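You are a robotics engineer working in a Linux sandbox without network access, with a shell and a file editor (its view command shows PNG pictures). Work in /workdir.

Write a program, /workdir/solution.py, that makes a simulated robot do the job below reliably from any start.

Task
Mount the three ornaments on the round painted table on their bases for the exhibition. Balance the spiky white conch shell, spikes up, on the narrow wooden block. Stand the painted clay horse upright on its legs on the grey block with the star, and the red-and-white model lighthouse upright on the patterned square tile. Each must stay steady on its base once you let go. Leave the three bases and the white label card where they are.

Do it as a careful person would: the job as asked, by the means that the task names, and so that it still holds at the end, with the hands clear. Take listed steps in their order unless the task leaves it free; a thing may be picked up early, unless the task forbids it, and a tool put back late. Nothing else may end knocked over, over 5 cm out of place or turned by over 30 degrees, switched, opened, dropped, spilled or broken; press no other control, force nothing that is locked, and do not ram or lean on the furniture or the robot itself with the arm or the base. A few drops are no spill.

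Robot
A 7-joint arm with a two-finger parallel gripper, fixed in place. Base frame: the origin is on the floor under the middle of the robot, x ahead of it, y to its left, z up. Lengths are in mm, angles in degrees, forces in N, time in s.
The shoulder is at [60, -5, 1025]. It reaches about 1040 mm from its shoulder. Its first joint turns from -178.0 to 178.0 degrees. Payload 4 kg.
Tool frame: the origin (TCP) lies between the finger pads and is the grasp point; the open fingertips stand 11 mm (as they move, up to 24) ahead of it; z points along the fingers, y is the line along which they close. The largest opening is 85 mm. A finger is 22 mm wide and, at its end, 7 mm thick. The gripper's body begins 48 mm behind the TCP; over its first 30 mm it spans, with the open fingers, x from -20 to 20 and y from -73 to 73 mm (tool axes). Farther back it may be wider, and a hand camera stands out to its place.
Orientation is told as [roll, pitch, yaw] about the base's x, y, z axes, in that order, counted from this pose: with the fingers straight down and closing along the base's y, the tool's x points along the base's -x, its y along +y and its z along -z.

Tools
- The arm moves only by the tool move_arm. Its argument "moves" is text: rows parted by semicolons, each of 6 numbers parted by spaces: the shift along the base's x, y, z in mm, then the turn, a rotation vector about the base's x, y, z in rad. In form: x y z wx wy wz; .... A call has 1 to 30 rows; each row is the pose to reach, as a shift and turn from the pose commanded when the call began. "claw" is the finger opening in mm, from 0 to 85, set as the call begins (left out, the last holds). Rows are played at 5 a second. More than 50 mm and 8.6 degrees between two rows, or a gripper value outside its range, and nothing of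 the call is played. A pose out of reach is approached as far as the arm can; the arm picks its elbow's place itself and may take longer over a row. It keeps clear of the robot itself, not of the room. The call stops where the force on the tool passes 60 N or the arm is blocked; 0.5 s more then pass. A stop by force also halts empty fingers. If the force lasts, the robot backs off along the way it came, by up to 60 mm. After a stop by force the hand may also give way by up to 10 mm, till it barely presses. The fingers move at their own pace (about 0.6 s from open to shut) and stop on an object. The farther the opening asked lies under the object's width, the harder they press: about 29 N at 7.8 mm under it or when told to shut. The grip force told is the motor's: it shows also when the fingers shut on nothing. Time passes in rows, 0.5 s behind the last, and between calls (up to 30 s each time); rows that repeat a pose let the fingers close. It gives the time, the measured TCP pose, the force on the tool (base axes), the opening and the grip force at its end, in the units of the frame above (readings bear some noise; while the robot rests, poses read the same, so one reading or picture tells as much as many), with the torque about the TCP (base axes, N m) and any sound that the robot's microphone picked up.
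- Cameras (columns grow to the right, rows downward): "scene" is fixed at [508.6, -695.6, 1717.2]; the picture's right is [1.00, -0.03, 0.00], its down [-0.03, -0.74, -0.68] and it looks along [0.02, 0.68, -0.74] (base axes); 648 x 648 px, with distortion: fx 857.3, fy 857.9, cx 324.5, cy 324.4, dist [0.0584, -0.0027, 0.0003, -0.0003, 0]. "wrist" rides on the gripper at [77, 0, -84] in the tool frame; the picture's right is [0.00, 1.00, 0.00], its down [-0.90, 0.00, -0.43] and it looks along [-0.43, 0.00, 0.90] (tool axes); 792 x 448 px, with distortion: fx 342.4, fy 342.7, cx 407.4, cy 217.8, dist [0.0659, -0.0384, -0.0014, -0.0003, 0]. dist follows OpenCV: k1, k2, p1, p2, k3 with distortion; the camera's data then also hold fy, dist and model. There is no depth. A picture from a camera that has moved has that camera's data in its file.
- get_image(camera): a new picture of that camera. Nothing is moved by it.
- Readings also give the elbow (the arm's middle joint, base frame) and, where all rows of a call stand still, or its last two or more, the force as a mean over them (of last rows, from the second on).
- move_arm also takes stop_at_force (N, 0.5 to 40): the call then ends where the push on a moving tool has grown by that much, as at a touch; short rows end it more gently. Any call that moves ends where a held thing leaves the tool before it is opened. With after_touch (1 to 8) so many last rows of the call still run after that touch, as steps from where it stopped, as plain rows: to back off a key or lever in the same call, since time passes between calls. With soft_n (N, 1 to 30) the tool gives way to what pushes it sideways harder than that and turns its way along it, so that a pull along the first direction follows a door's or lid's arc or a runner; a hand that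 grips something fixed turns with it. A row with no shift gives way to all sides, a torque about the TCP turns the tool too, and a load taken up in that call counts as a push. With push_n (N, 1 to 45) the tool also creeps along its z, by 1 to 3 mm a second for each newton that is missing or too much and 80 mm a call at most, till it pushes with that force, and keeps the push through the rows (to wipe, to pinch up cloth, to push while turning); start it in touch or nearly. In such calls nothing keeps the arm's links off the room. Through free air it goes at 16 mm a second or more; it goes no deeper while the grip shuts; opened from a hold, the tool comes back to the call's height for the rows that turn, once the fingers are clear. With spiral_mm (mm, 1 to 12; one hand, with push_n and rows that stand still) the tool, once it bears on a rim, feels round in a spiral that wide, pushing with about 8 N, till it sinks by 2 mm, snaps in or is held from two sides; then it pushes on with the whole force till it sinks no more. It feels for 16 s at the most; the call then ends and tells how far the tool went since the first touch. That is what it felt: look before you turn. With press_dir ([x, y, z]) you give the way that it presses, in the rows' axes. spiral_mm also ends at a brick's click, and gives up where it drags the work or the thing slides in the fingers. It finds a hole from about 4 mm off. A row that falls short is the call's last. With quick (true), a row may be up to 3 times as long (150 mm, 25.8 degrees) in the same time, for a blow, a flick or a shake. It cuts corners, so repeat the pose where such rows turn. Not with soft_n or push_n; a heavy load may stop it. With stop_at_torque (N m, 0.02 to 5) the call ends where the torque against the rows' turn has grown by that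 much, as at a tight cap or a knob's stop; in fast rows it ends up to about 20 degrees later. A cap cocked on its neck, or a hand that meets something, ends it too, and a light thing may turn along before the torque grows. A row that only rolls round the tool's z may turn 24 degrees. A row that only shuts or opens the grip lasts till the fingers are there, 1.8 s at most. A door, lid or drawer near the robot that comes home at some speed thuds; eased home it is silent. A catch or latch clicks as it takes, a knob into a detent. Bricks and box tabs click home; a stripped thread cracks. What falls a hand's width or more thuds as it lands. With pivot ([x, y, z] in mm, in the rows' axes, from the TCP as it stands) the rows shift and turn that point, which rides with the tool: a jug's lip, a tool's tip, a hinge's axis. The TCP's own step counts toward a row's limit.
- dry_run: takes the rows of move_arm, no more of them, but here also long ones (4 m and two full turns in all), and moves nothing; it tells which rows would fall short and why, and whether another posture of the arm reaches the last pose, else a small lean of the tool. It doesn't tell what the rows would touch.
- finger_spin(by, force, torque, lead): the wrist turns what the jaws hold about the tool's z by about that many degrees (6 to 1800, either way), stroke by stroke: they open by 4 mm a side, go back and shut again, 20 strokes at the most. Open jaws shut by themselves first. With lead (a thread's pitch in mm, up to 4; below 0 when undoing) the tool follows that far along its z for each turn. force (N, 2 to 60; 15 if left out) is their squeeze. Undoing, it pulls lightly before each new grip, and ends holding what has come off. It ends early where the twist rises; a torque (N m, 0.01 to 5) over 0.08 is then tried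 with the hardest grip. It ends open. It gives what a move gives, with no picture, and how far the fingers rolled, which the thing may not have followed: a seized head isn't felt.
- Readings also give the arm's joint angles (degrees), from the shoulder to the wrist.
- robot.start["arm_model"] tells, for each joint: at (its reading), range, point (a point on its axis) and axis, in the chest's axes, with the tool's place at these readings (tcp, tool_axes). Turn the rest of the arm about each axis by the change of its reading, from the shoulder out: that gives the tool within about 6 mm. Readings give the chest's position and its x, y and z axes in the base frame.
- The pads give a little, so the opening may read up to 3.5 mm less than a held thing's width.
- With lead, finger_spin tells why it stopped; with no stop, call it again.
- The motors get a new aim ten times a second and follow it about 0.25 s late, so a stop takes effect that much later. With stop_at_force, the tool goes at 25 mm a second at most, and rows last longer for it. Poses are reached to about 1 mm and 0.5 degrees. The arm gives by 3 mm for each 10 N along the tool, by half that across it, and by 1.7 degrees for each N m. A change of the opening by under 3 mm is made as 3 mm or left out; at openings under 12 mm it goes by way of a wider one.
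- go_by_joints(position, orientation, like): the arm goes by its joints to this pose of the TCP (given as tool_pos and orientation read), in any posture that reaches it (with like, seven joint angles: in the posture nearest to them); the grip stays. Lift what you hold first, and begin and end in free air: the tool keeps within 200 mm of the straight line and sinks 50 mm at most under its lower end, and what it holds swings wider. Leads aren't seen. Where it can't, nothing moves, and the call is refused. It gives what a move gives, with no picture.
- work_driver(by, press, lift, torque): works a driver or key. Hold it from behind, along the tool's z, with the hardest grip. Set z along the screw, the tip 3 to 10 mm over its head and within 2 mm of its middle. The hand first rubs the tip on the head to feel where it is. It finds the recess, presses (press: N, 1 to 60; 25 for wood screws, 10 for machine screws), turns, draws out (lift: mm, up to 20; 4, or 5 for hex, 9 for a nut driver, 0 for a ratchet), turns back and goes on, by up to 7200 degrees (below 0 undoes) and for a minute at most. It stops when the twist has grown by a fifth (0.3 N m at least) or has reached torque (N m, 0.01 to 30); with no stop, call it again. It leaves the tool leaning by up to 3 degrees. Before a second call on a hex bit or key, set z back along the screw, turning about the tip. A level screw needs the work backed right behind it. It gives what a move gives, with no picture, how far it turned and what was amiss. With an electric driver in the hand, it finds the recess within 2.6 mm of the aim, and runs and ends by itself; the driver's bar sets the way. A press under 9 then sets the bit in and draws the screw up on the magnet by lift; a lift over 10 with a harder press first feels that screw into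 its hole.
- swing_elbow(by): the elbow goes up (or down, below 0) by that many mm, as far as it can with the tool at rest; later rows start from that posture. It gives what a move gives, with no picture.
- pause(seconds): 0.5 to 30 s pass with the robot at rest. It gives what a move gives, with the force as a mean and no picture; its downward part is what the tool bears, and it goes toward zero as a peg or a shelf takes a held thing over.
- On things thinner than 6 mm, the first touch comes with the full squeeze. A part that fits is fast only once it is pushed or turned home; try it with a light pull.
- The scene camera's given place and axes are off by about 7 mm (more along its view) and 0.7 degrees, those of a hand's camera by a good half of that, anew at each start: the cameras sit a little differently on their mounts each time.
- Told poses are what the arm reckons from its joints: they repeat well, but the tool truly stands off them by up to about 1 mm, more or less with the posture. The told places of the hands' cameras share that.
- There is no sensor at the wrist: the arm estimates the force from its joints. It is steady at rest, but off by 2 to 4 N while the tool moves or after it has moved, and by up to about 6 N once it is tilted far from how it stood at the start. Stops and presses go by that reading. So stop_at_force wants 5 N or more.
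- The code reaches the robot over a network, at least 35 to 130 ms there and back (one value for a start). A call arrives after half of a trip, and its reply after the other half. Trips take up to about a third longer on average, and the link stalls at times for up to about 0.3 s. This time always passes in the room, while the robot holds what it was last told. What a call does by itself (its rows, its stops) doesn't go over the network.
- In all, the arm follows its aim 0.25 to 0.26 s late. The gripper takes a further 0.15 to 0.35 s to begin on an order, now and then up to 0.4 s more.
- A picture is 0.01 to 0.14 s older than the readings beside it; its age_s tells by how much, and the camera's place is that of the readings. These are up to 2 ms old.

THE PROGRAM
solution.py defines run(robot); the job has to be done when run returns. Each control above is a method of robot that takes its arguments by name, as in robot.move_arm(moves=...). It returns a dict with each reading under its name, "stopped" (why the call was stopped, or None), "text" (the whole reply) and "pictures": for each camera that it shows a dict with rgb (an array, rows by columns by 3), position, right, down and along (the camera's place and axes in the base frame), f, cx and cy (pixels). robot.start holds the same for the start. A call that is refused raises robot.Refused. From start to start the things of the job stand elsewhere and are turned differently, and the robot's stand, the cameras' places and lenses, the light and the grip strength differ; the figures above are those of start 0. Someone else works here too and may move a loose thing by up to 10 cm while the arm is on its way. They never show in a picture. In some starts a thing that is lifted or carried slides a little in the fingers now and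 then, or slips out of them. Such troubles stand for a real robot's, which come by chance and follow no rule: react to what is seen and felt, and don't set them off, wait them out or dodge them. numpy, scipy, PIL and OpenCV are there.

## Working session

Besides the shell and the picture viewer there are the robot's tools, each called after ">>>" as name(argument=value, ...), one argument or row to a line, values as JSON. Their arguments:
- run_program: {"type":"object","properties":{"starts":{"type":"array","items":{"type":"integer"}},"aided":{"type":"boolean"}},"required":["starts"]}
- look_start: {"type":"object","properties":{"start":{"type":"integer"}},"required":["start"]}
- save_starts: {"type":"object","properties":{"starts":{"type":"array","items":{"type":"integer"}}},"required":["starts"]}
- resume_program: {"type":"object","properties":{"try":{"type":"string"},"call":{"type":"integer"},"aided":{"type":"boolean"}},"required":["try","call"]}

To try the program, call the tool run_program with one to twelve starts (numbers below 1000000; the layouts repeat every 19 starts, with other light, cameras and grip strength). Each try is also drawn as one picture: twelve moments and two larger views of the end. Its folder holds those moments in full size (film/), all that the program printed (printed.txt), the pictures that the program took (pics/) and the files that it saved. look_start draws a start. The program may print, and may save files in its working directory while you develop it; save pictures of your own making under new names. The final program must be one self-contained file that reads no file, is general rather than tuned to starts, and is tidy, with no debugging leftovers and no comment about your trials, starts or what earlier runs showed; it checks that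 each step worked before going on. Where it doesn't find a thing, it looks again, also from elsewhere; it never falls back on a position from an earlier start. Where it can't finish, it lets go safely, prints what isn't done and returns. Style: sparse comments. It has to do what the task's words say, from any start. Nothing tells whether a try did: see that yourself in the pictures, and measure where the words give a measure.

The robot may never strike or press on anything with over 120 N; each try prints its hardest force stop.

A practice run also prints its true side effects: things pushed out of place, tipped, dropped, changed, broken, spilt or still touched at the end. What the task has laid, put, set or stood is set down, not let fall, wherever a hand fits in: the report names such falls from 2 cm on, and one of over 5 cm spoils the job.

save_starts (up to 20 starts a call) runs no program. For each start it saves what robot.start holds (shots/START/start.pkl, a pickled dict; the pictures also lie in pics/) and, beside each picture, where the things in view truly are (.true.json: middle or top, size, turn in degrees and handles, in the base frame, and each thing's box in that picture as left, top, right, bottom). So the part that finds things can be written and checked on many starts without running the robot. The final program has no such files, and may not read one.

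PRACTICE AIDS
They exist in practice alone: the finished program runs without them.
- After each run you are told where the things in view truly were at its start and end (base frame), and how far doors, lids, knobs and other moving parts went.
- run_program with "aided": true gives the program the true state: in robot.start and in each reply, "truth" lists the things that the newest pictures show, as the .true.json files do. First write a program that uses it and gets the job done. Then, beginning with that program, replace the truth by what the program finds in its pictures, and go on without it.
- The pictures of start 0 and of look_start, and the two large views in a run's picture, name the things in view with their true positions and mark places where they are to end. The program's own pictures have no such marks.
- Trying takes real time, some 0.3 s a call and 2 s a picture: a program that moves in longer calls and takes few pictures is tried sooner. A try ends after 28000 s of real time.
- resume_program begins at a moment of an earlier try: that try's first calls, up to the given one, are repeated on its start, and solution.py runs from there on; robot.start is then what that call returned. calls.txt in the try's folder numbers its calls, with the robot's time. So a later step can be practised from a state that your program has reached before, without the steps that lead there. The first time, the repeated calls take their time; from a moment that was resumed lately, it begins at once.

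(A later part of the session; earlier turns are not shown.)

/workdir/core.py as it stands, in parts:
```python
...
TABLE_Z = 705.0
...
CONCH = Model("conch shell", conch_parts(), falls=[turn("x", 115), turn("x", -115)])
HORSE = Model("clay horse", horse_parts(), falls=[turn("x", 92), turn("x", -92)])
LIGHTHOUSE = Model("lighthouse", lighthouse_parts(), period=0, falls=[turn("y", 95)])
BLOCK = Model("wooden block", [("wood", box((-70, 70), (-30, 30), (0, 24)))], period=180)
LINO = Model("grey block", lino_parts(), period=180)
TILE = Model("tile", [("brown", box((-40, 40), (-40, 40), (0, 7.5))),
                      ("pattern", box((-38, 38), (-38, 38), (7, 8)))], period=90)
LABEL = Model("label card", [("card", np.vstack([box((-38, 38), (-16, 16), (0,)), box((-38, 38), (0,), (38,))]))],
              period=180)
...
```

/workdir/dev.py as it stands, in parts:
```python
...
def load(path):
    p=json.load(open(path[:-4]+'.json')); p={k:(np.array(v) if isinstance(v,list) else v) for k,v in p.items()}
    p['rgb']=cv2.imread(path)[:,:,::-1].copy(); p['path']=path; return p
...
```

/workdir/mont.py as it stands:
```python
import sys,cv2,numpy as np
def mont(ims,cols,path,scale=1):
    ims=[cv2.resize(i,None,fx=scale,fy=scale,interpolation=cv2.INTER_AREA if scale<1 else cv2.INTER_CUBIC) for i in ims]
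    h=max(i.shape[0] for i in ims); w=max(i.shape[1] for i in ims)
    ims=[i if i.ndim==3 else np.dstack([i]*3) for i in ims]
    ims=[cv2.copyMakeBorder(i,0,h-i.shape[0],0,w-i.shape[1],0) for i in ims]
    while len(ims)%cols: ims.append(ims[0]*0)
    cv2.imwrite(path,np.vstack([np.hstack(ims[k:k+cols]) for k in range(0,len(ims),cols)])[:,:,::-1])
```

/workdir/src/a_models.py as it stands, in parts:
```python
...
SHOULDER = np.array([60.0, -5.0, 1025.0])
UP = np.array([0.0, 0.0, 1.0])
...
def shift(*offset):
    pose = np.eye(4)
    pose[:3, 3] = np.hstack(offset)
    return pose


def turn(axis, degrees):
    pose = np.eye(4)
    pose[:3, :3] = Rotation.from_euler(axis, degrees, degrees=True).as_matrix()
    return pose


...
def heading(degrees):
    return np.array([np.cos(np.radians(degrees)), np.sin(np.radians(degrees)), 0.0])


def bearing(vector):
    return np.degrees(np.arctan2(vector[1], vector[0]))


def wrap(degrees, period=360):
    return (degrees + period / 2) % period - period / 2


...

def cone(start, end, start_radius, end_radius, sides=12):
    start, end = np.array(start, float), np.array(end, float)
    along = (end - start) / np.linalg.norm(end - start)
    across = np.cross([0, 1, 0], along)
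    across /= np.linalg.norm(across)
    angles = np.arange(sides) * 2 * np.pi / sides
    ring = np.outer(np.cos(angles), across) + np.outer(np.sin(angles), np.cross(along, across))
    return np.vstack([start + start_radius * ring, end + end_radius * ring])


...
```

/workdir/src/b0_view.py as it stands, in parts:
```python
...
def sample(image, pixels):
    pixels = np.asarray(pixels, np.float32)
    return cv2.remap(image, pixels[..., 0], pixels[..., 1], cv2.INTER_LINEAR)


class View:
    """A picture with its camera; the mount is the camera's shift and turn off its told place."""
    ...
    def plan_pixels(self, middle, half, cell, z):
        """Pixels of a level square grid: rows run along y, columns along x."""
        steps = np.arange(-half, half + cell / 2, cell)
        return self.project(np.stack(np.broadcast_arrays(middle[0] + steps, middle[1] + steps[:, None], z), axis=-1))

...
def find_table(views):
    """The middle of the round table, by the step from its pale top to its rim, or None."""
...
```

View /workdir/v/a.png

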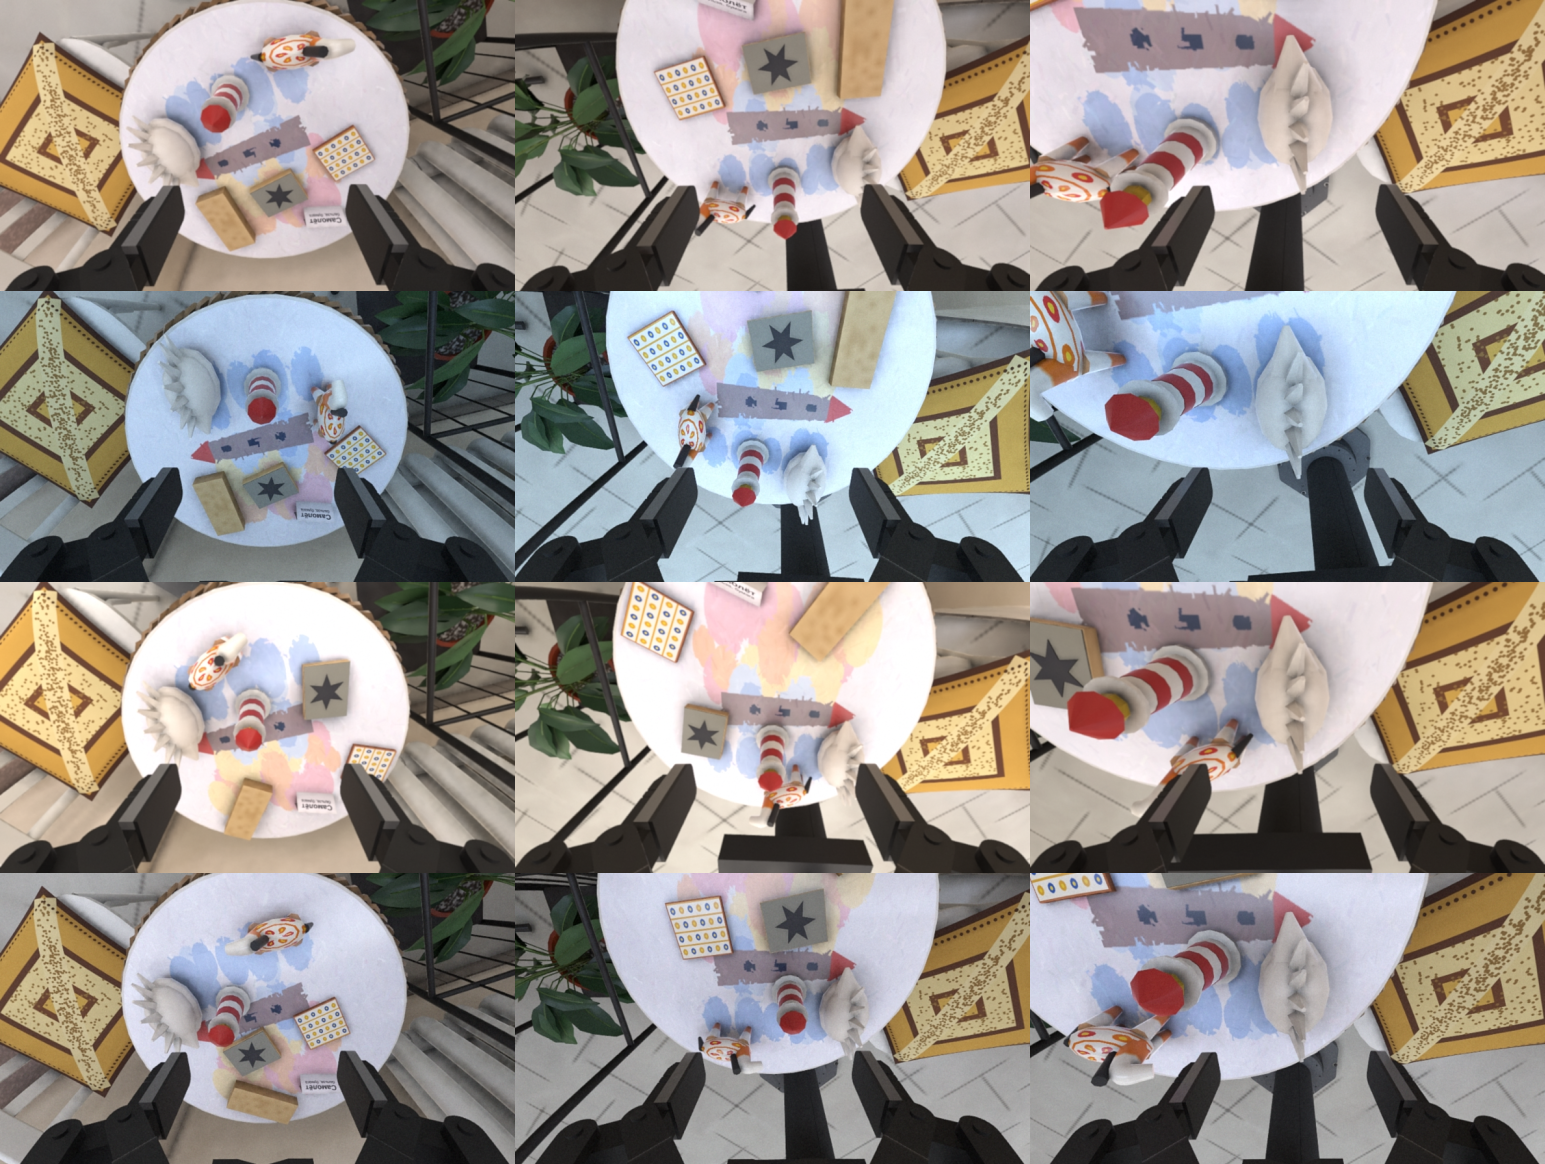

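```bash
cd /workdir; cat > src/c_arm.py <<'E'


# ---------------------------------------------------------------- arm

DOWNWARD = np.diag([-1.0, 1.0, -1.0, 1.0])
UPPER_ARM, FOREARM, HAND_LENGTH = 420.8, 314.3, 309.5


class Trouble(Exception):
    """A step that did not work."""


def state_of(pose):
    """A tool pose as x, y, z, its lean from straight down (two angles) and its yaw."""
    axis = np.cross(-UP, pose[:3, 2])
    lean = axis * np.arctan2(np.linalg.norm(axis), -pose[2, 2]) / max(np.linalg.norm(axis), 1e-9)
    return np.r_[pose[:3, 3], np.degrees(lean[:2]), bearing(Rotation.from_rotvec(-lean).apply(-pose[:3, 0]))]


def pose_of(state):
    lean = np.eye(4)
    lean[:3, :3] = Rotation.from_rotvec(np.radians([state[3], state[4], 0])).as_matrix()
    return shift(state[:3]) @ lean @ turn("z", state[5]) @ DOWNWARD


def posture(pose):
    """The wrist's distance from the shoulder, its bend and its roll, with the elbow up."""
    along, ahead = pose[:3, 2], -pose[:3, 0]
    wrist = pose[:3, 3] - HAND_LENGTH * along - SHOULDER
    reach = np.linalg.norm(wrist)
    sag = np.arccos(np.clip((reach ** 2 + FOREARM ** 2 - UPPER_ARM ** 2) / (2 * reach * FOREARM), -1, 1))
    slope = np.arcsin(wrist[2] / reach) - sag
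    forearm = heading(bearing(wrist)) * np.cos(slope) + UP * np.sin(slope)
    roll = np.degrees(np.arctan2(np.cross(forearm, ahead) @ along, -forearm @ ahead))
    return reach, np.degrees(np.arccos(np.clip(forearm @ along, -1, 1))), roll


def reachable(pose):
    reach, bend, roll = posture(pose)
    return 330 < reach < 718 and 20 < bend < 108 and abs(roll) < 158


def between(start, end, step, swing):
    """States from after the start to the end, at most a step (mm) and a swing (degrees) apart."""
    change = end - start
    count = max(np.linalg.norm(change[:3]) / step, np.linalg.norm(change[3:]) / swing, 1)
    return list(np.linspace(start, end, int(np.ceil(count)) + 1)[1:])


def unwound(start, roll, goal):
    """The goal's state, with its yaw counted the way round that the last joint allows."""
    end = state_of(goal)
    turned = posture(goal)[2] - roll + bearing(end[:3] - SHOULDER) - bearing(start[:3] - SHOULDER)
    end[5] = start[5] + turned + wrap(end[5] - start[5] - turned)
    return end


class Arm:
    def __init__(self, robot):
        self.robot = robot
        self.note(robot.start)

    def note(self, reply):
        self.pose = shift(reply["tool_pos"]) @ turn("xyz", reply["orientation"]) @ DOWNWARD
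        self.width = reply["width"]
        self.joints = reply["joint angles"]
        self.stopped = reply["stopped"]
        self.reply = reply

    def play(self, states, **options):
        """Goes through the states until they end or the robot stops."""
        for first in range(0, len(states), 20):
            rows = []
            for state in states[first:first + 20]:
                pose = pose_of(state)
                turned = Rotation.from_matrix(pose[:3, :3] @ self.pose[:3, :3].T).as_rotvec()
                rows.append(np.r_[pose[:3, 3] - self.pose[:3, 3], turned])
            moves = ";".join(" ".join(f"{value:.4f}" for value in row) for row in rows)
            self.note(self.robot.move_arm(moves=moves, **options))
            if self.stopped:
                return
            if np.linalg.norm(self.pose[:3, 3] - pose[:3, 3]) > 6 or angle_between(self.pose, pose) > 4:
                raise Trouble("the arm fell short")

    def move(self, *goals, step=42, swing=7.5, **options):
        states, roll = [state_of(self.pose)], self.joints[6]
        for goal in goals:
            states += between(states[-1], unwound(states[-1], roll, goal), step, swing)
            roll = posture(goal)[2]
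        self.play(states[1:] + states[-1:], **options)
E
python - <<'E'
import re
s=open('/workdir/src/a_models.py').read()
s=s.replace('''def cone(start''','''def angle_between(pose, other):
    return np.degrees(np.arccos(np.clip((np.trace(pose[:3, :3].T @ other[:3, :3]) - 1) / 2, -1, 1)))


def cone(start''',1)
open('/workdir/src/a_models.py','w').write(s)
E
cat > collect.py <<'E'


import pickle
def run(robot):
    a=Arm(robot); shots=[]
    C=find_table([View(p) for p in robot.start['pictures'].values()]); az=bearing(C-SHOULDER)
    def shot(tag):
        r=robot.get_image(camera='wrist'); shots.append(dict(tag=tag,pic=r['pictures']['wrist'],truth=r['truth'],pos=a.reply['tool_pos'],ori=a.reply['orientation'],width=a.width,C=C))
        return r['truth']
    T={}; log=[]
    spots=((-35,130),(-110,100),(-190,50),(-280,100))
    if a.joints[6]<0: spots=((35,130),(110,100),(190,50),(280,100))
    for yaw,back in spots:
        p=C-heading(az+yaw)*back+UP*275
        r=np.linalg.norm((p-SHOULDER)[:2])
        if r>660: p[:2]=SHOULDER[:2]+(p-SHOULDER)[:2]*660/r
        g=pose_of(np.r_[p,0,0,bearing(p-SHOULDER)+yaw])
        a.move(g); T.update({t['name']:t for t in shot('survey')})
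        log.append((np.round(posture(g)[1:]).tolist(),np.round(a.joints).astype(int).tolist()))
    for n in ('conch shell','clay horse','small model lighthouse','wooden plaque'):
        t=T[n]; y=t['yaw'] if n[0]=='c' else az-180
        y=az-180+wrap(y-az+180,180); p=np.r_[t['centre'][:2],885]
        r=np.linalg.norm((p-SHOULDER)[:2])
        if r>680: p[:2]=SHOULDER[:2]+(p-SHOULDER)[:2]*680/r
        g=pose_of(np.r_[p,0,0,y]); a.move(g); T.update({t['name']:t for t in shot(n)})
    log.append((np.round(posture(g)[1:]).tolist(),np.round(a.joints).astype(int).tolist()))
    print(log[0],log[-1])
    pickle.dump(shots,open('shots.pkl','wb'))
E
cat src/a_models.py src/b0_view.py src/c_arm.py collect.py > solution.py; cp solution.py core.py; python -c "
from core import *
import pickle
for s in (0,1,10,12):
    d=pickle.load(open(f'shots/{s}/start.pkl','rb'))
    class R: start=d
    a=Arm(R); print(posture(a.pose),a.joints,state_of(a.pose))
st=np.array([600,100,800,20,-10,-130.]); print(state_of(pose_of(st)))
"
```

```text
(np.float64(514.3989113518807), np.float64(72.91694413730424), np.float64(154.2411686712534)) [-2.9, 18.2, -37.5, 91.8, 11.4, 73.9, 143.6] [ 426.4  171.8 1030.3    0.    -0.     0. ]
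(np.float64(557.7656228201951), np.float64(71.50281322576016), np.float64(-168.12537786381486)) [11.3, 29.0, 38.4, 83.1, -18.3, 74.2, -151.5] [ 533.2 -104.5  993.5    0.    -0.     0. ]
(np.float64(538.3230721416276), np.float64(75.7015409038796), np.float64(121.47127111135345)) [58.5, 16.7, 0.7, 87.8, -0.2, 75.5, 122.2] [ 284.4  361.6 1039.6    0.    -0.     0. ]
(np.float64(485.08107569766105), np.float64(63.097210427433986), np.float64(-134.8140657697509)) [-45.0, 18.5, 1.2, 98.2, -0.4, 63.4, -133.7] [ 3.491e+02 -2.970e+02  9.733e+02  0.000e+00 -0.000e+00 -1.000e-01]
[ 600.  100.  800.   20.  -10. -130.]
```

>>> run_program(
  starts=[19,20,22,23,25,27,28,30,31,33,35,36],
  aided=true,
)

```text
start 19: the program ran to its end; ended at 22 s after 16 calls; force stops 0; side effects: none; picture: runs/009_start19/film.png
truly, at the start (base frame, mm): clay horse middle [610.0, 199.0, 760.0], turned -168.0 degrees; lino block middle [626.0, 46.0, 713.0], turned -157.0 degrees; small model lighthouse middle [511.0, 40.0, 772.0], turned 135.0 degrees; painted tile middle [752.0, 136.0, 709.0], turned -97.0 degrees; conch shell middle [585.0, -60.0, 757.0], turned 180.0 degrees; wooden plaque middle [789.0, -13.0, 717.0], turned 48.0 degrees
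truly, at the end (base frame, mm): clay horse middle [610.0, 199.0, 760.0], turned -168.0 degrees; lino block middle [626.0, 46.0, 713.0], turned -157.0 degrees; small model lighthouse middle [511.0, 40.0, 772.0], turned 135.0 degrees; painted tile middle [752.0, 136.0, 709.0], turned -97.0 degrees; conch shell middle [585.0, -60.0, 757.0], turned 180.0 degrees; wooden plaque middle [789.0, -13.0, 717.0], turned 48.0 degrees; exhibit label middle [840.0, 120.0, 724.0], turned -110.0 degrees; painted round table middle [685.0, 60.0, 352.0], turned 180.0 degrees; near radiator valve middle [975.0, 264.0, 1036.0], turned to 0.0 degrees (shut 0.0, open 180.0)
truly, parts that move: near radiator valve turns from 0 (shut) to 180 (open) degrees: 0 at the start, 0 to 0 on the way, 0 at the end
([73.0, 145.0], [-8, 37, -37, 74, 22, 76, 129]) ([84.0, 6.0], [-4, 61, -10, 35, 9, 84, 3])

start 20: the program ran to its end; ended at 24 s after 16 calls; force stops 0; side effects: none; picture: runs/009_start20/film.png
truly, at the start (base frame, mm): clay horse middle [422.0, 239.0, 760.0], turned 119.0 degrees; lino block middle [577.0, 156.0, 713.0], turned -153.0 degrees; small model lighthouse middle [454.0, 131.0, 772.0], turned -150.0 degrees; painted tile middle [606.0, 316.0, 709.0], turned -110.0 degrees; conch shell middle [485.0, 40.0, 757.0], turned 180.0 degrees; wooden plaque middle [670.0, 40.0, 717.0], turned -90.0 degrees
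truly, at the end (base frame, mm): clay horse middle [422.0, 239.0, 760.0], turned 119.0 degrees; lino block middle [577.0, 156.0, 713.0], turned -153.0 degrees; small model lighthouse middle [454.0, 131.0, 772.0], turned -150.0 degrees; painted tile middle [606.0, 316.0, 709.0], turned -110.0 degrees; conch shell middle [485.0, 40.0, 757.0], turned 180.0 degrees; wooden plaque middle [670.0, 40.0, 717.0], turned -90.0 degrees; exhibit label middle [740.0, 220.0, 724.0], turned -110.0 degrees; painted round table middle [585.0, 160.0, 352.0], turned 180.0 degrees
([66.0, -145.0], [30, 23, 31, 93, -13, 67, -132]) ([70.0, 14.0], [2, 49, -3, 61, 3, 70, 13])

start 22: the program ran to its end; ended at 23 s after 16 calls; force stops 0; side effects: none; picture: runs/009_start22/film.png
truly, at the start (base frame, mm): clay horse middle [487.0, 283.0, 760.0], turned 64.0 degrees; lino block middle [627.0, 143.0, 713.0], turned -82.0 degrees; small model lighthouse middle [500.0, 145.0, 772.0], turned 131.0 degrees; painted tile middle [611.0, 255.0, 709.0], turned 41.0 degrees; conch shell middle [485.0, -10.0, 757.0], turned 180.0 degrees; wooden plaque middle [670.0, -10.0, 717.0], turned -90.0 degrees
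truly, at the end (base frame, mm): clay horse middle [487.0, 283.0, 760.0], turned 64.0 degrees; lino block middle [627.0, 143.0, 713.0], turned -82.0 degrees; small model lighthouse middle [500.0, 145.0, 772.0], turned 131.0 degrees; painted tile middle [611.0, 255.0, 709.0], turned 41.0 degrees; conch shell middle [485.0, -10.0, 757.0], turned 180.0 degrees; wooden plaque middle [670.0, -10.0, 717.0], turned -90.0 degrees; exhibit label middle [740.0, 170.0, 724.0], turned -110.0 degrees; painted round table middle [585.0, 110.0, 352.0], turned 180.0 degrees
([65.0, -145.0], [23, 20, 29, 97, -11, 66, -134]) ([70.0, 13.0], [-3, 49, -6, 61, 5, 70, 11])

start 23: the program ran to its end; ended at 22 s after 16 calls; force stops 0; side effects: none; picture: runs/009_start23/film.png
truly, at the start (base frame, mm): clay horse middle [544.0, 231.0, 760.0], turned 10.0 degrees; lino block middle [629.0, 93.0, 713.0], turned -62.0 degrees; small model lighthouse middle [484.0, 137.0, 772.0], turned -162.0 degrees; painted tile middle [665.0, 246.0, 709.0], turned 81.0 degrees; conch shell middle [535.0, -10.0, 757.0], turned 180.0 degrees; wooden plaque middle [720.0, -10.0, 717.0], turned -90.0 degrees
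truly, at the end (base frame, mm): clay horse middle [544.0, 231.0, 760.0], turned 10.0 degrees; lino block middle [629.0, 93.0, 713.0], turned -62.0 degrees; small model lighthouse middle [484.0, 137.0, 772.0], turned -162.0 degrees; painted tile middle [665.0, 246.0, 709.0], turned 81.0 degrees; conch shell middle [535.0, -10.0, 757.0], turned 180.0 degrees; wooden plaque middle [720.0, -10.0, 717.0], turned -90.0 degrees; exhibit label middle [790.0, 170.0, 724.0], turned -110.0 degrees; painted round table middle [635.0, 110.0, 352.0], turned 180.0 degrees
([69.0, -145.0], [25, 30, 38, 85, -18, 72, -128]) ([79.0, 11.0], [1, 57, 5, 45, -4, 79, 14])

start 25: the program ran to its end; ended at 22 s after 16 calls; force stops 0; side effects: none; picture: runs/009_start25/film.png
truly, at the start (base frame, mm): clay horse middle [441.0, 230.0, 760.0], turned 81.0 degrees; lino block middle [584.0, 147.0, 713.0], turned 104.0 degrees; small model lighthouse middle [460.0, 89.0, 772.0], turned -167.0 degrees; painted tile middle [528.0, 266.0, 709.0], turned 78.0 degrees; conch shell middle [435.0, -10.0, 757.0], turned 180.0 degrees; wooden plaque middle [620.0, -10.0, 717.0], turned -90.0 degrees; exhibit label middle [690.0, 170.0, 724.0], turned -110.0 degrees; near radiator valve middle [825.0, 314.0, 1036.0], turned to 0.0 degrees (shut 0.0, open 180.0)
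truly, at the end (base frame, mm): clay horse middle [441.0, 230.0, 760.0], turned 81.0 degrees; lino block middle [584.0, 147.0, 713.0], turned 104.0 degrees; small model lighthouse middle [460.0, 89.0, 772.0], turned -167.0 degrees; painted tile middle [528.0, 266.0, 709.0], turned 78.0 degrees; conch shell middle [435.0, -10.0, 757.0], turned 180.0 degrees; wooden plaque middle [620.0, -10.0, 717.0], turned -90.0 degrees; exhibit label middle [690.0, 170.0, 724.0], turned -110.0 degrees; painted round table middle [535.0, 110.0, 352.0], turned 180.0 degrees
truly, parts that move: near radiator valve turns from 0 (shut) to 180 (open) degrees: 0 at the start, 0 to 0 on the way, 0 at the end
([63.0, 145.0], [-8, 19, -42, 102, 14, 64, 131]) ([63.0, 14.0], [-1, 42, 0, 75, 0, 63, 14])

start 27: the program ran to its end; ended at 23 s after 16 calls; force stops 0; side effects: none; picture: runs/009_start27/film.png
truly, at the start (base frame, mm): clay horse middle [504.0, 156.0, 760.0], turned 150.0 degrees; lino block middle [509.0, 7.0, 713.0], turned 165.0 degrees; small model lighthouse middle [410.0, -13.0, 772.0], turned -92.0 degrees; painted tile middle [632.0, 182.0, 709.0], turned -156.0 degrees; conch shell middle [485.0, -110.0, 757.0], turned 180.0 degrees; wooden plaque middle [725.0, -75.0, 717.0], turned 106.0 degrees; patchwork cushion middle [428.0, -437.0, 541.0]
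truly, at the end (base frame, mm): clay horse middle [504.0, 156.0, 760.0], turned 150.0 degrees; lino block middle [509.0, 7.0, 713.0], turned 165.0 degrees; small model lighthouse middle [410.0, -13.0, 772.0], turned -92.0 degrees; painted tile middle [632.0, 182.0, 709.0], turned -156.0 degrees; conch shell middle [485.0, -110.0, 757.0], turned 180.0 degrees; wooden plaque middle [725.0, -75.0, 717.0], turned 106.0 degrees; exhibit label middle [740.0, 70.0, 724.0], turned -110.0 degrees; painted round table middle [585.0, 10.0, 352.0], turned -180.0 degrees
([65.0, -145.0], [-13, 18, -5, 97, 2, 64, -146]) ([81.0, 8.0], [-14, 62, -29, 39, 25, 84, -2])

start 28: the program ran to its end; ended at 22 s after 16 calls; force stops 0; side effects: none; picture: runs/009_start28/film.png
truly, at the start (base frame, mm): clay horse middle [577.0, 250.0, 760.0], turned -180.0 degrees; lino block middle [624.0, 149.0, 713.0], turned -154.0 degrees; small model lighthouse middle [520.0, 130.0, 772.0], turned 180.0 degrees; painted tile middle [776.0, 289.0, 709.0], turned 115.0 degrees; conch shell middle [597.0, 23.0, 757.0], turned -179.0 degrees; wooden plaque middle [770.0, -10.0, 717.0], turned -90.0 degrees; decorated bottle middle [530.0, 620.0, 1087.0], turned -140.0 degrees
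truly, at the end (base frame, mm): clay horse middle [577.0, 250.0, 760.0], turned -180.0 degrees; lino block middle [624.0, 149.0, 713.0], turned -154.0 degrees; small model lighthouse middle [520.0, 130.0, 772.0], turned 180.0 degrees; painted tile middle [776.0, 289.0, 709.0], turned 115.0 degrees; conch shell middle [597.0, 23.0, 757.0], turned -179.0 degrees; wooden plaque middle [770.0, -10.0, 717.0], turned -90.0 degrees; exhibit label middle [840.0, 170.0, 724.0], turned -110.0 degrees; painted round table middle [685.0, 110.0, 352.0], turned -180.0 degrees
([73.0, 145.0], [22, 32, 9, 74, -5, 74, 150]) ([84.0, 11.0], [6, 62, 27, 36, -24, 85, 20])

start 30: the program ran to its end; ended at 26 s after 16 calls; force stops 0; side effects: none; picture: runs/009_start30/film.png
truly, at the start (base frame, mm): clay horse middle [733.0, 339.0, 760.0], turned 98.0 degrees; lino block middle [582.0, 210.0, 713.0], turned 113.0 degrees; small model lighthouse middle [524.0, 312.0, 772.0], turned 12.0 degrees; painted tile middle [650.0, 337.0, 709.0], turned -179.0 degrees; conch shell middle [595.0, 61.0, 757.0], turned -2.0 degrees; wooden plaque middle [786.0, 96.0, 717.0], turned -83.0 degrees
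truly, at the end (base frame, mm): clay horse middle [733.0, 339.0, 760.0], turned 98.0 degrees; lino block middle [582.0, 210.0, 713.0], turned 113.0 degrees; small model lighthouse middle [524.0, 312.0, 772.0], turned 12.0 degrees; painted tile middle [650.0, 337.0, 709.0], turned -179.0 degrees; conch shell middle [595.0, 61.0, 757.0], turned -2.0 degrees; wooden plaque middle [786.0, 96.0, 717.0], turned -83.0 degrees; exhibit label middle [790.0, 220.0, 724.0], turned -110.0 degrees; painted round table middle [635.0, 160.0, 352.0], turned 180.0 degrees
([70.0, -145.0], [26, 29, 31, 83, -15, 71, -131]) ([84.0, 8.0], [8, 61, 1, 35, 0, 84, 9])

start 31: the program ran to its end; ended at 25 s after 16 calls; force stops 0; side effects: none; picture: runs/009_start31/film.png
truly, at the start (base frame, mm): clay horse middle [467.0, 183.0, 760.0], turned -96.0 degrees; lino block middle [516.0, 7.0, 713.0], turned 136.0 degrees; small model lighthouse middle [395.0, 29.0, 772.0], turned -153.0 degrees; painted tile middle [604.0, 151.0, 709.0], turned 177.0 degrees; conch shell middle [435.0, -110.0, 757.0], turned 180.0 degrees; wooden plaque middle [689.0, -81.0, 717.0], turned -69.0 degrees; decorated bottle middle [380.0, 520.0, 1087.0], turned -140.0 degrees; exhibit label middle [690.0, 70.0, 724.0], turned -110.0 degrees; near radiator valve middle [825.0, 214.0, 1036.0], turned to 0.0 degrees (shut 0.0, open 180.0)
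truly, at the end (base frame, mm): clay horse middle [467.0, 183.0, 760.0], turned -96.0 degrees; lino block middle [516.0, 7.0, 713.0], turned 136.0 degrees; small model lighthouse middle [395.0, 29.0, 772.0], turned -153.0 degrees; painted tile middle [604.0, 151.0, 709.0], turned 177.0 degrees; conch shell middle [435.0, -110.0, 757.0], turned 180.0 degrees; wooden plaque middle [689.0, -81.0, 717.0], turned -69.0 degrees; exhibit label middle [690.0, 70.0, 724.0], turned -110.0 degrees; near radiator valve middle [825.0, 214.0, 1036.0], turned to 0.0 degrees (shut 0.0, open 180.0); painted round table middle [535.0, 10.0, 352.0], turned 180.0 degrees
truly, parts that move: near radiator valve turns from 0 (shut) to 180 (open) degrees: 0 at the start, 0 to 0 on the way, 0 at the end
([62.0, 145.0], [5, 13, -9, 105, 2, 62, 144]) ([74.0, 9.0], [2, 53, 24, 55, -20, 76, 20])

start 33: the program ran to its end; ended at 22 s after 16 calls; force stops 0; side effects: none; picture: runs/009_start33/film.png
truly, at the start (base frame, mm): clay horse middle [503.0, 181.0, 760.0], turned 145.0 degrees; lino block middle [640.0, 90.0, 713.0], turned -32.0 degrees; small model lighthouse middle [485.0, 88.0, 772.0], turned 80.0 degrees; painted tile middle [640.0, 220.0, 709.0], turned 180.0 degrees; conch shell middle [488.0, -23.0, 757.0], turned 166.0 degrees; wooden plaque middle [751.0, -22.0, 717.0], turned -95.0 degrees; exhibit label middle [740.0, 120.0, 724.0], turned -110.0 degrees
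truly, at the end (base frame, mm): clay horse middle [503.0, 181.0, 760.0], turned 145.0 degrees; lino block middle [640.0, 90.0, 713.0], turned -32.0 degrees; small model lighthouse middle [485.0, 88.0, 772.0], turned 80.0 degrees; painted tile middle [640.0, 220.0, 709.0], turned 180.0 degrees; conch shell middle [488.0, -23.0, 757.0], turned 166.0 degrees; wooden plaque middle [751.0, -22.0, 717.0], turned -95.0 degrees; exhibit label middle [740.0, 120.0, 724.0], turned -110.0 degrees; painted round table middle [585.0, 60.0, 352.0], turned 180.0 degrees
([66.0, 145.0], [-24, 35, -65, 93, 33, 74, 115]) ([84.0, 8.0], [-7, 63, -20, 34, 18, 85, 2])

start 35: the program ran to its end; ended at 24 s after 16 calls; force stops 0; side effects: none; picture: runs/009_start35/film.png
truly, at the start (base frame, mm): clay horse middle [580.0, 172.0, 760.0], turned -98.0 degrees; lino block middle [772.0, 71.0, 713.0], turned 10.0 degrees; small model lighthouse middle [664.0, 79.0, 772.0], turned 10.0 degrees; painted tile middle [764.0, 212.0, 709.0], turned 97.0 degrees; conch shell middle [635.0, -10.0, 757.0], turned 180.0 degrees; wooden plaque middle [897.0, 43.0, 717.0], turned -42.0 degrees; decorated bottle middle [580.0, 620.0, 1087.0], turned -140.0 degrees
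truly, at the end (base frame, mm): clay horse middle [580.0, 172.0, 760.0], turned -98.0 degrees; lino block middle [772.0, 71.0, 713.0], turned 10.0 degrees; small model lighthouse middle [664.0, 79.0, 772.0], turned 10.0 degrees; painted tile middle [764.0, 212.0, 709.0], turned 97.0 degrees; conch shell middle [635.0, -10.0, 757.0], turned 180.0 degrees; wooden plaque middle [897.0, 43.0, 717.0], turned -42.0 degrees; exhibit label middle [890.0, 170.0, 724.0], turned -110.0 degrees; painted round table middle [735.0, 110.0, 352.0], turned -180.0 degrees; near radiator valve middle [1025.0, 314.0, 1036.0], turned to 0.0 degrees (shut 0.0, open 180.0)
truly, parts that move: near radiator valve turns from 0 (shut) to 180 (open) degrees: 0 at the start, 0 to 0 on the way, 0 at the end
([80.0, 145.0], [20, 40, 8, 60, -6, 80, 149]) ([84.0, 6.0], [10, 61, 27, 37, -23, 85, 15])

start 36: the program ran to its end; ended at 21 s after 16 calls; force stops 0; side effects: none; picture: runs/009_start36/film.png
truly, at the start (base frame, mm): clay horse middle [474.0, 124.0, 760.0], turned -13.0 degrees; lino block middle [678.0, 57.0, 713.0], turned 27.0 degrees; small model lighthouse middle [580.0, 48.0, 772.0], turned -86.0 degrees; painted tile middle [708.0, 184.0, 709.0], turned -109.0 degrees; conch shell middle [535.0, -110.0, 757.0], turned 180.0 degrees; wooden plaque middle [715.0, -81.0, 717.0], turned 75.0 degrees; exhibit label middle [790.0, 70.0, 724.0], turned -110.0 degrees
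truly, at the end (base frame, mm): clay horse middle [474.0, 124.0, 760.0], turned -13.0 degrees; lino block middle [678.0, 57.0, 713.0], turned 27.0 degrees; small model lighthouse middle [580.0, 48.0, 772.0], turned -86.0 degrees; painted tile middle [708.0, 184.0, 709.0], turned -109.0 degrees; conch shell middle [535.0, -110.0, 757.0], turned 180.0 degrees; wooden plaque middle [715.0, -81.0, 717.0], turned 75.0 degrees; exhibit label middle [790.0, 70.0, 724.0], turned -110.0 degrees; painted round table middle [635.0, 10.0, 352.0], turned -180.0 degrees
([68.0, 145.0], [-21, 35, -53, 85, 28, 74, 121]) ([79.0, 8.0], [-12, 57, -15, 45, 13, 79, 3])
```

```bash
cd /workdir
cat > src/b0_view.py.tmp <<'E'
E
rm src/b0_view.py.tmp
python - <<'E'
s=open('/workdir/src/b0_view.py').read()
s+='''

def find_mount(views, table):
    """The wrist camera's mount error, from where the table's painting shows in different views."""
    half, patch, slack = 230, 11, 12
    plans = [cv2.GaussianBlur(sample(v.rgb, v.plan_pixels(table, half, 1.0, TABLE_Z)).astype(np.float32), (0, 0), 1)
             for v in views]
    pairs, rays = [], []
    for i, j in itertools.permutations(range(len(views)), 2):
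        plan = plans[i]
        bright = cv2.erode(np.uint8(plan.max(axis=2) > 0.5 * np.median(plan)), np.ones((25, 25)))
        marks = cv2.goodFeaturesToTrack(plan @ np.float32([1, 0.5, -1]), 100, 0.01, 12, mask=bright, blockSize=9)
        for mark in [] if marks is None else marks[:, 0]:
            window = cv2.getRectSubPix(plans[j], (2 * (patch + slack) + 1,) * 2, mark)
            match = cv2.matchTemplate(window, cv2.getRectSubPix(plan, (2 * patch + 1,) * 2, mark), cv2.TM_CCOEFF_NORMED)
            _, best, _, (x, y) = cv2.minMaxLoc(match)
            if best > 0.9 and 0 < min(x, y) and max(x, y) < 2 * slack:
                peak = [(a - c) / (2 * (a - 2 * b + c) - 1e-9) for a, b, c in (match[y, x - 1:x + 2], match[y - 1:y + 2, x])]
                places = mark, mark + (x - slack, y - slack) + peak
                pairs.append((i, j))
                rays.append([(table + np.r_[place - half, 0] - views[k].eye) @ views[k].axes
                             for k, place in zip((i, j), places)])
    mount, spread = np.zeros(6), np.repeat([2.5, 0.005], 3)
    if len(pairs) < 20:
        return mount
    axes = np.array([v.told_axes for v in views])[pairs]
    eyes = np.array([v.told_eye for v in views])[pairs]

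    def misses(trial):
        ways = np.einsum("nkij,nkj->nki", axes, rays @ Rotation.from_rotvec(trial[3:]).as_matrix().T)
        starts = eyes + axes @ trial[:3]
        heights = starts[..., 2:] - TABLE_Z
        hits = starts - ways * heights / ways[..., 2:]
        return (hits[:, 0, :2] - hits[:, 1, :2]) * 340 / heights.mean(axis=1)

    for scale in (8, 4, 2, 1, 1, 0.7, 0.7, 0.7):
        miss = misses(mount)
        weights = np.repeat(0.15 / (1 + (miss ** 2).sum(axis=1) / scale ** 2) ** 2, 2)
        slopes = np.array([(misses(mount + 0.01 * nudge) - miss).ravel() / 0.01 for nudge in np.diag(spread)])
        mount = mount - spread * np.linalg.solve(slopes * weights @ slopes.T + np.eye(6),
                                                 slopes * weights @ miss.ravel() + mount / spread)
    return mount
'''
open('/workdir/src/b0_view.py','w').write(s)
E
cat > mk.sh <<'E'
#!/bin/bash
cd /workdir; cat src/[a-d]*.py > core.py
E
chmod +x mk.sh; ./mk.sh
cat > data.py <<'E'
from core import *
import pickle,glob,time,os
from mont import mont
np.set_printoptions(suppress=True,precision=2,linewidth=170)
NAMES={'clay horse':HORSE,'lino block':LINO,'small model lighthouse':LIGHTHOUSE,'painted tile':TILE,'conch shell':CONCH,'wooden plaque':BLOCK,'exhibit label':LABEL}
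def true_poses(truth):
    out={}
    for t in truth:
        m=NAMES.get(t['name'])
        if m is None: continue
        p=shift(t['centre'][:2],t['foot_top_z'][0])@turn('z',t['yaw']+(90 if m in (LINO,BLOCK) else 0))
        out[m]=p@shift(-12,0,0) if m is HORSE else p
    return out
FILES=[f for f in sorted(glob.glob('runs/00[89]_start*/shots.pkl')) if '008_start8' not in f]
def scene(f):
    S=pickle.load(open(f,'rb')); last={}
    for s in S[::-1]: last.update(true_poses(s['truth']))
    for s in S:
        last={**last,**true_poses(s['truth'])}; s['poses']=last
        s['tool']=shift(s['pos'])@turn('xyz',s['ori'])@DOWNWARD
    mf=f[:-9]+'mount.npy'
    if not os.path.exists(mf): np.save(mf,find_mount([View(s['pic']) for s in S[:4]],S[0]['C']))
    return S,np.load(mf)
E
python -c "
from data import *
for f in FILES:
    t=time.time(); S,m=scene(f); m2=find_mount([View(s['pic']) for s in S],S[0]['C']); print(f[5:-10],m[:3],np.degrees(m[3:]),m2[:3],np.degrees(m2[3:]),round(time.time()-t,1))
"
```

```text
008_start10 [ 0.5  -1.87 -2.07] [ 0.33  0.01 -0.04] [ 1.8  -0.57 -6.05] [ 0.51 -0.16 -0.05] 5.3
008_start13 [-2.08  2.45 -1.75] [-0.25 -0.14 -0.02] [-1.68  2.   -4.75] [-0.32 -0.2  -0.15] 5.7
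008_start15 [1.8  0.52 1.02] [-0.05  0.26 -0.01] [1.96 0.15 0.86] [-0.09  0.24 -0.01] 5.5
008_start16 [ 0.72 -0.54 -2.51] [0.01 0.09 0.12] [ 0.9   0.33 -9.07] [0.04 0.07 0.39] 5.5
008_start18 [ 1.77 -2.02 -3.61] [ 0.23  0.4  -0.  ] [-0.08 -1.14 -9.83] [0.34 0.65 0.06] 5.9
008_start2 [-0.   -1.05  1.72] [ 0.11 -0.06  0.14] [ 1.02 -1.09  4.04] [ 0.1  -0.22  0.4 ] 5.7
008_start5 [ 1.05 -0.19  0.39] [-0.15  0.08  0.02] [ 0.65 -1.36  3.24] [-0.31  0.13 -0.24] 5.9
008_start7 [ 3.13  1.27 -3.77] [-0.11  0.21 -0.07] [ 3.2   1.89 -4.6 ] [-0.03  0.2  -0.15] 5.5
009_start19 [0.84 2.18 3.7 ] [-0.19  0.18  0.09] [ 2.08  2.06 -0.08] [-0.25  0.05  0.28] 6.8
009_start20 [3.13 0.45 4.  ] [-0.07  0.08 -0.11] [ 3.39 -0.29  5.18] [-0.17  0.04 -0.03] 6.8
009_start22 [ 2.33 -1.66  0.25] [-0.17  0.32  0.05] [ 2.24 -2.58  1.27] [-0.3   0.32  0.14] 6.8
009_start23 [-0.11  1.62  2.05] [-0.18 -0.15 -0.02] [1.14 1.52 2.1 ] [-0.2  -0.34  0.07] 7.0
009_start25 [2.73 0.47 4.46] [ 0.    0.04 -0.07] [2.62 1.18 7.51] [0.1  0.04 0.03] 6.7
009_start27 [-1.96 -2.44 -2.51] [-0.05 -0.03  0.15] [-2.38 -3.29 -3.12] [-0.16  0.02  0.18] 6.9
009_start28 [ 0.43 -0.67  3.03] [-0.08  0.16 -0.13] [ 0.76 -1.47  5.03] [-0.19  0.11 -0.04] 6.6
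009_start30 [2.74 1.1  1.35] [ 0.    0.09 -0.11] [2.75 1.38 1.55] [ 0.05  0.09 -0.16] 6.7
009_start31 [-2.89 -2.92 -0.72] [ 0.08 -0.01  0.29] [-4.94 -4.63 -0.73] [-0.15  0.27  0.23] 6.8
009_start33 [-0.88 -1.59  1.83] [ 0.14 -0.24  0.12] [ 0.79 -2.7   4.72] [-0.01 -0.48  0.51] 6.5
009_start35 [-1.55  2.02  2.01] [-0.18 -0.24  0.02] [-2.13  1.89 12.51] [-0.15 -0.17  0.26] 6.9
009_start36 [-2.44  1.3   0.71] [-0.14 -0.15  0.14] [-2.35  1.82  3.61] [-0.07 -0.17  0.19] 6.6
```

```bash
cd /workdir; cat > t_mount.py <<'E'
from data import *
from scipy.optimize import least_squares
def tracks(views,table):
    half, patch, slack = 230, 11, 12
    plans = [cv2.GaussianBlur(sample(v.rgb, v.plan_pixels(table, half, 1.0, TABLE_Z)).astype(np.float32), (0, 0), 1) for v in views]
    pairs, rays,PL = [], [],[]
    for i, j in itertools.permutations(range(len(views)), 2):
        plan = plans[i]
        bright = cv2.erode(np.uint8(plan.max(axis=2) > 0.5 * np.median(plan)), np.ones((25, 25)))
        marks = cv2.goodFeaturesToTrack(plan @ np.float32([1, 0.5, -1]), 100, 0.01, 12, mask=bright, blockSize=9)
        for mark in [] if marks is None else marks[:, 0]:
            window = cv2.getRectSubPix(plans[j], (2 * (patch + slack) + 1,) * 2, mark)
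            match = cv2.matchTemplate(window, cv2.getRectSubPix(plan, (2 * patch + 1,) * 2, mark), cv2.TM_CCOEFF_NORMED)
            _, best, _, (x, y) = cv2.minMaxLoc(match)
            if best > 0.9 and 0 < min(x, y) and max(x, y) < 2 * slack:
                peak = [(a - c) / (2 * (a - 2 * b + c) - 1e-9) for a, b, c in (match[y, x - 1:x + 2], match[y - 1:y + 2, x])]
                places = mark, mark + (x - slack, y - slack) + peak
                pairs.append((i, j)); PL.append(table[:2]+mark-half)
                rays.append([(table + np.r_[place - half, 0] - views[k].eye) @ views[k].axes for k, place in zip((i, j), places)])
    return np.array(pairs),np.array(rays),np.array(PL)
for f in [FILES[i] for i in (0,3,4,12,17,18)]:
    S,m=scene(f); V=[View(s['pic']) for s in S]; P,D,PL=tracks(V,S[0]['C'])
    ok=np.ones(len(P),bool)
    for mod,p in S[0]['poses'].items(): ok&=np.linalg.norm(PL-p[:2,3],axis=1)>60
    P,D=P[ok],D[ok]
    axes=np.array([v.told_axes for v in V])[P]; eyes=np.array([v.told_eye for v in V])[P]
    def misses(t):
        d=D/D[...,2:]; r2=(d[...,:2]**2).sum(-1,keepdims=True); d=np.concatenate([d[...,:2]*(1+t[6]+t[7]*r2)+t[8:10],d[...,2:]],-1)
        ways=np.einsum("nkij,nkj->nki",axes,d@Rotation.from_rotvec(t[3:6]).as_matrix().T); st=eyes+axes@t[:3]; h=st[...,2:]-TABLE_Z
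        hit=st-ways*h/ways[...,2:]; return (hit[:,0,:2]-hit[:,1,:2])*340/h.mean(1)
    print(f[5:-10],len(P))
    for ex in ([1e-6]*4,[.02,1e-6,1e-6,1e-6],[.02,.02,.01,.01]):
        sp=np.r_[[2.5]*3,[.005]*3,ex]; t=np.zeros(10)
        for sc in (8,4,2,1,1,.7,.7,.5,.5,.5):
            r=misses(t); w=np.repeat(1/(1+(r*r).sum(1)/sc**2)**2,2); J=np.array([(misses(t+.01*n)-r).ravel()/.01 for n in np.diag(sp)])
            t=t-sp*np.linalg.solve(J*w@J.T+np.eye(10),J*w@r.ravel()+t/sp)
        print('  ',t[:3],np.degrees(t[3:6]),t[6:]*100,np.percentile(np.linalg.norm(misses(t),axis=1),[25,50,75]))
E
python t_mount.py
```

```text
008_start10 674
   [ 1.86 -0.41 -6.15] [ 0.53 -0.17 -0.06] [ 0.  0.  0. -0.] [0.21 0.34 0.54]
   [ 1.87 -0.09 -5.17] [ 0.58 -0.17 -0.06] [ 0.38  0.    0.   -0.  ] [0.2  0.33 0.51]
   [ 1.75 -0.15 -5.13] [ 0.53 -0.2  -0.05] [ 0.34  0.14  0.09 -0.08] [0.2  0.33 0.51]
008_start16 781
   [ 0.97  0.3  -9.32] [0.03 0.06 0.42] [-0.  0.  0.  0.] [0.23 0.41 0.68]
   [ 0.97  0.3  -9.4 ] [0.03 0.06 0.42] [-0.03  0.    0.    0.  ] [0.23 0.41 0.67]
   [ 0.84  0.24 -9.05] [ 0.05 -0.    0.42] [0.04 0.02 0.15 0.04] [0.23 0.39 0.67]
008_start18 672
   [ -0.43  -1.13 -10.01] [0.34 0.7  0.07] [ 0.  0.  0. -0.] [0.25 0.39 0.59]
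   [-0.39 -1.07 -9.54] [0.35 0.69 0.07] [ 0.18  0.    0.   -0.  ] [0.25 0.39 0.6 ]
   [-0.39 -1.12 -8.99] [0.3  0.66 0.07] [ 0.3   0.19  0.07 -0.08] [0.26 0.41 0.6 ]
009_start25 998
   [2.77 1.2  7.6 ] [0.1  0.02 0.03] [-0. -0.  0.  0.] [0.26 0.43 0.72]
   [2.7  1.03 5.58] [0.07 0.03 0.04] [-0.67 -0.    0.   -0.  ] [0.24 0.4  0.67]
   [2.48 1.06 5.28] [ 0.05 -0.03  0.05] [-0.7  -0.25  0.18 -0.05] [0.23 0.39 0.64]
009_start33 763
   [ 0.93 -3.11  4.86] [-0.08 -0.5   0.53] [-0. -0.  0.  0.] [0.31 0.52 0.87]
   [ 0.74 -3.44  3.  ] [-0.13 -0.47  0.52] [-0.64 -0.    0.   -0.  ] [0.3  0.51 0.83]
   [ 0.66 -3.4   2.88] [-0.13 -0.54  0.54] [-0.63 -0.22  0.15 -0.01] [0.29 0.5  0.83]
009_start35 1093
   [-2.13  1.99 12.67] [-0.14 -0.17  0.27] [ 0. -0. -0. -0.] [0.22 0.37 0.55]
   [-2.13  1.99 12.85] [-0.14 -0.17  0.26] [ 0.07 -0.   -0.   -0.  ] [0.22 0.37 0.55]
   [-2.07  2.09 11.68] [-0.28 -0.2   0.26] [-0.2  -0.35  0.04 -0.29] [0.2  0.35 0.54]
```

```bash
cd /workdir; sed -i 's/np.repeat(\[2.5, 0.005\], 3)/np.array([2.5, 2.5, 6, 0.005, 0.005, 0.005])/; s/np.repeat(0.15 \/ (1/np.repeat(1 \/ (1/' src/b0_view.py; ./mk.sh; rm runs/*/mount.npy; python -c "
from data import *
for f in FILES:
    S=pickle.load(open(f,'rb')); F=lambda I:find_mount([View(S[i]['pic']) for i in I],S[0]['C'])
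    m=F(range(len(S))); np.save(f[:-9]+'mount.npy',m); D=lambda x:np.r_[x[:3],np.degrees(x[3:])]
    print(f[5:-10],D(m),D(F(range(4))-m),D(F([0,1,2,3,6])-m))
"
```

```text
008_start10 [ 1.95 -0.37 -6.2   0.54 -0.18 -0.06] [-0.75 -0.71 -0.77 -0.09  0.1  -0.03] [-0.16 -0.53  0.35 -0.07  0.02  0.07]
008_start13 [-1.65  1.96 -4.81 -0.32 -0.2  -0.16] [-0.71  0.41  0.88  0.06  0.1   0.13] [-0.63  0.58 -0.53  0.08  0.09  0.11]
008_start15 [ 1.95  0.1   0.88 -0.1   0.24 -0.01] [-0.62  0.12  1.35  0.01  0.09 -0.04] [-0.2  -0.2   0.27 -0.03  0.03  0.03]
008_start16 [ 0.91  0.31 -9.3   0.03  0.07  0.41] [ 0.5  -0.12  0.62 -0.01 -0.07  0.12] [-0.72  0.32  0.3   0.05  0.1   0.08]
008_start18 [-0.46 -1.06 -9.99  0.35  0.7   0.07] [-0.21  0.04  1.82  0.01  0.03 -0.13] [ 0.6   0.02  0.53  0.   -0.08 -0.06]
008_start2 [ 1.11 -1.06  4.08  0.11 -0.24  0.4 ] [-0.59 -0.18 -0.82 -0.03  0.1  -0.13] [ 0.25  0.28 -0.12  0.04 -0.02 -0.02]
008_start5 [ 0.66 -1.48  3.28 -0.32  0.13 -0.25] [ 0.36  0.63 -2.33  0.08 -0.05  0.26] [-0.81  0.66 -0.6   0.09  0.11  0.13]
008_start7 [ 3.32  2.05 -4.71 -0.    0.19 -0.18] [ 0.15 -0.05 -1.47 -0.01 -0.02  0.07] [-0.12 -0.29  0.13 -0.04  0.02  0.05]
009_start19 [ 2.45  2.44 -0.53 -0.2  -0.    0.41] [-3.43 -0.31  7.06  0.02  0.43 -0.06] [-3.4  -0.5   7.07 -0.01  0.43 -0.11]
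009_start20 [ 3.49 -0.46  5.27 -0.2   0.03 -0.05] [-0.18  0.29  0.96  0.04  0.03 -0.11] [ 0.2  -0.2   0.26 -0.03 -0.02 -0.1 ]
009_start22 [ 2.21 -2.72  1.28 -0.32  0.33  0.14] [-0.01 -0.05 -1.11 -0.01  0.01 -0.09] [ 0.03  0.38 -0.1   0.05  0.   -0.07]
009_start23 [ 1.26  1.49  2.13 -0.2  -0.36  0.06] [-0.94  0.02  0.9   0.01  0.14 -0.08] [-0.2  -0.11  0.15 -0.01  0.04  0.01]
009_start25 [2.68 1.23 7.61 0.11 0.03 0.03] [ 0.04  0.66  1.38  0.09 -0.   -0.06] [ 0.46 -0.28 -0.03 -0.04 -0.06 -0.03]
009_start27 [-2.47 -3.37 -3.13 -0.17  0.03  0.19] [ 0.33  0.5  -0.04  0.06 -0.04 -0.01] [ 0.27  0.31 -0.39  0.04 -0.03 -0.01]
009_start28 [ 0.75 -1.59  5.11 -0.21  0.11 -0.05] [-1.16 -0.61 -0.07 -0.08  0.17 -0.18] [-0.36  0.17  0.13  0.02  0.05  0.05]
009_start30 [ 2.8   1.41  1.56  0.05  0.08 -0.16] [ 0.14 -0.02  0.37 -0.01 -0.02  0.03] [ 0.29 -0.15 -0.16 -0.02 -0.04 -0.02]
009_start31 [-5.19 -4.75 -0.71 -0.17  0.31  0.24] [ 1.3   1.26 -0.08  0.17 -0.18  0.15] [ 0.03  0.72 -0.38  0.1  -0.   -0.02]
009_start33 [ 1.08 -2.85  4.86 -0.04 -0.53  0.52] [ 0.71  0.92  0.25  0.12 -0.09 -0.09] [ 0.35  0.38 -0.56  0.05 -0.04 -0.14]
009_start35 [-2.12  1.98 12.72 -0.14 -0.17  0.27] [ 1.25  2.97 -1.31  0.49 -0.13 -0.5 ] [ 0.04  0.33 -0.41  0.05 -0.01  0.06]
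009_start36 [-2.39  1.83  3.64 -0.07 -0.16  0.19] [-0.1  -0.46 -2.34 -0.06  0.01  0.02] [ 0.13  0.44  0.05  0.07 -0.03  0.06]
```

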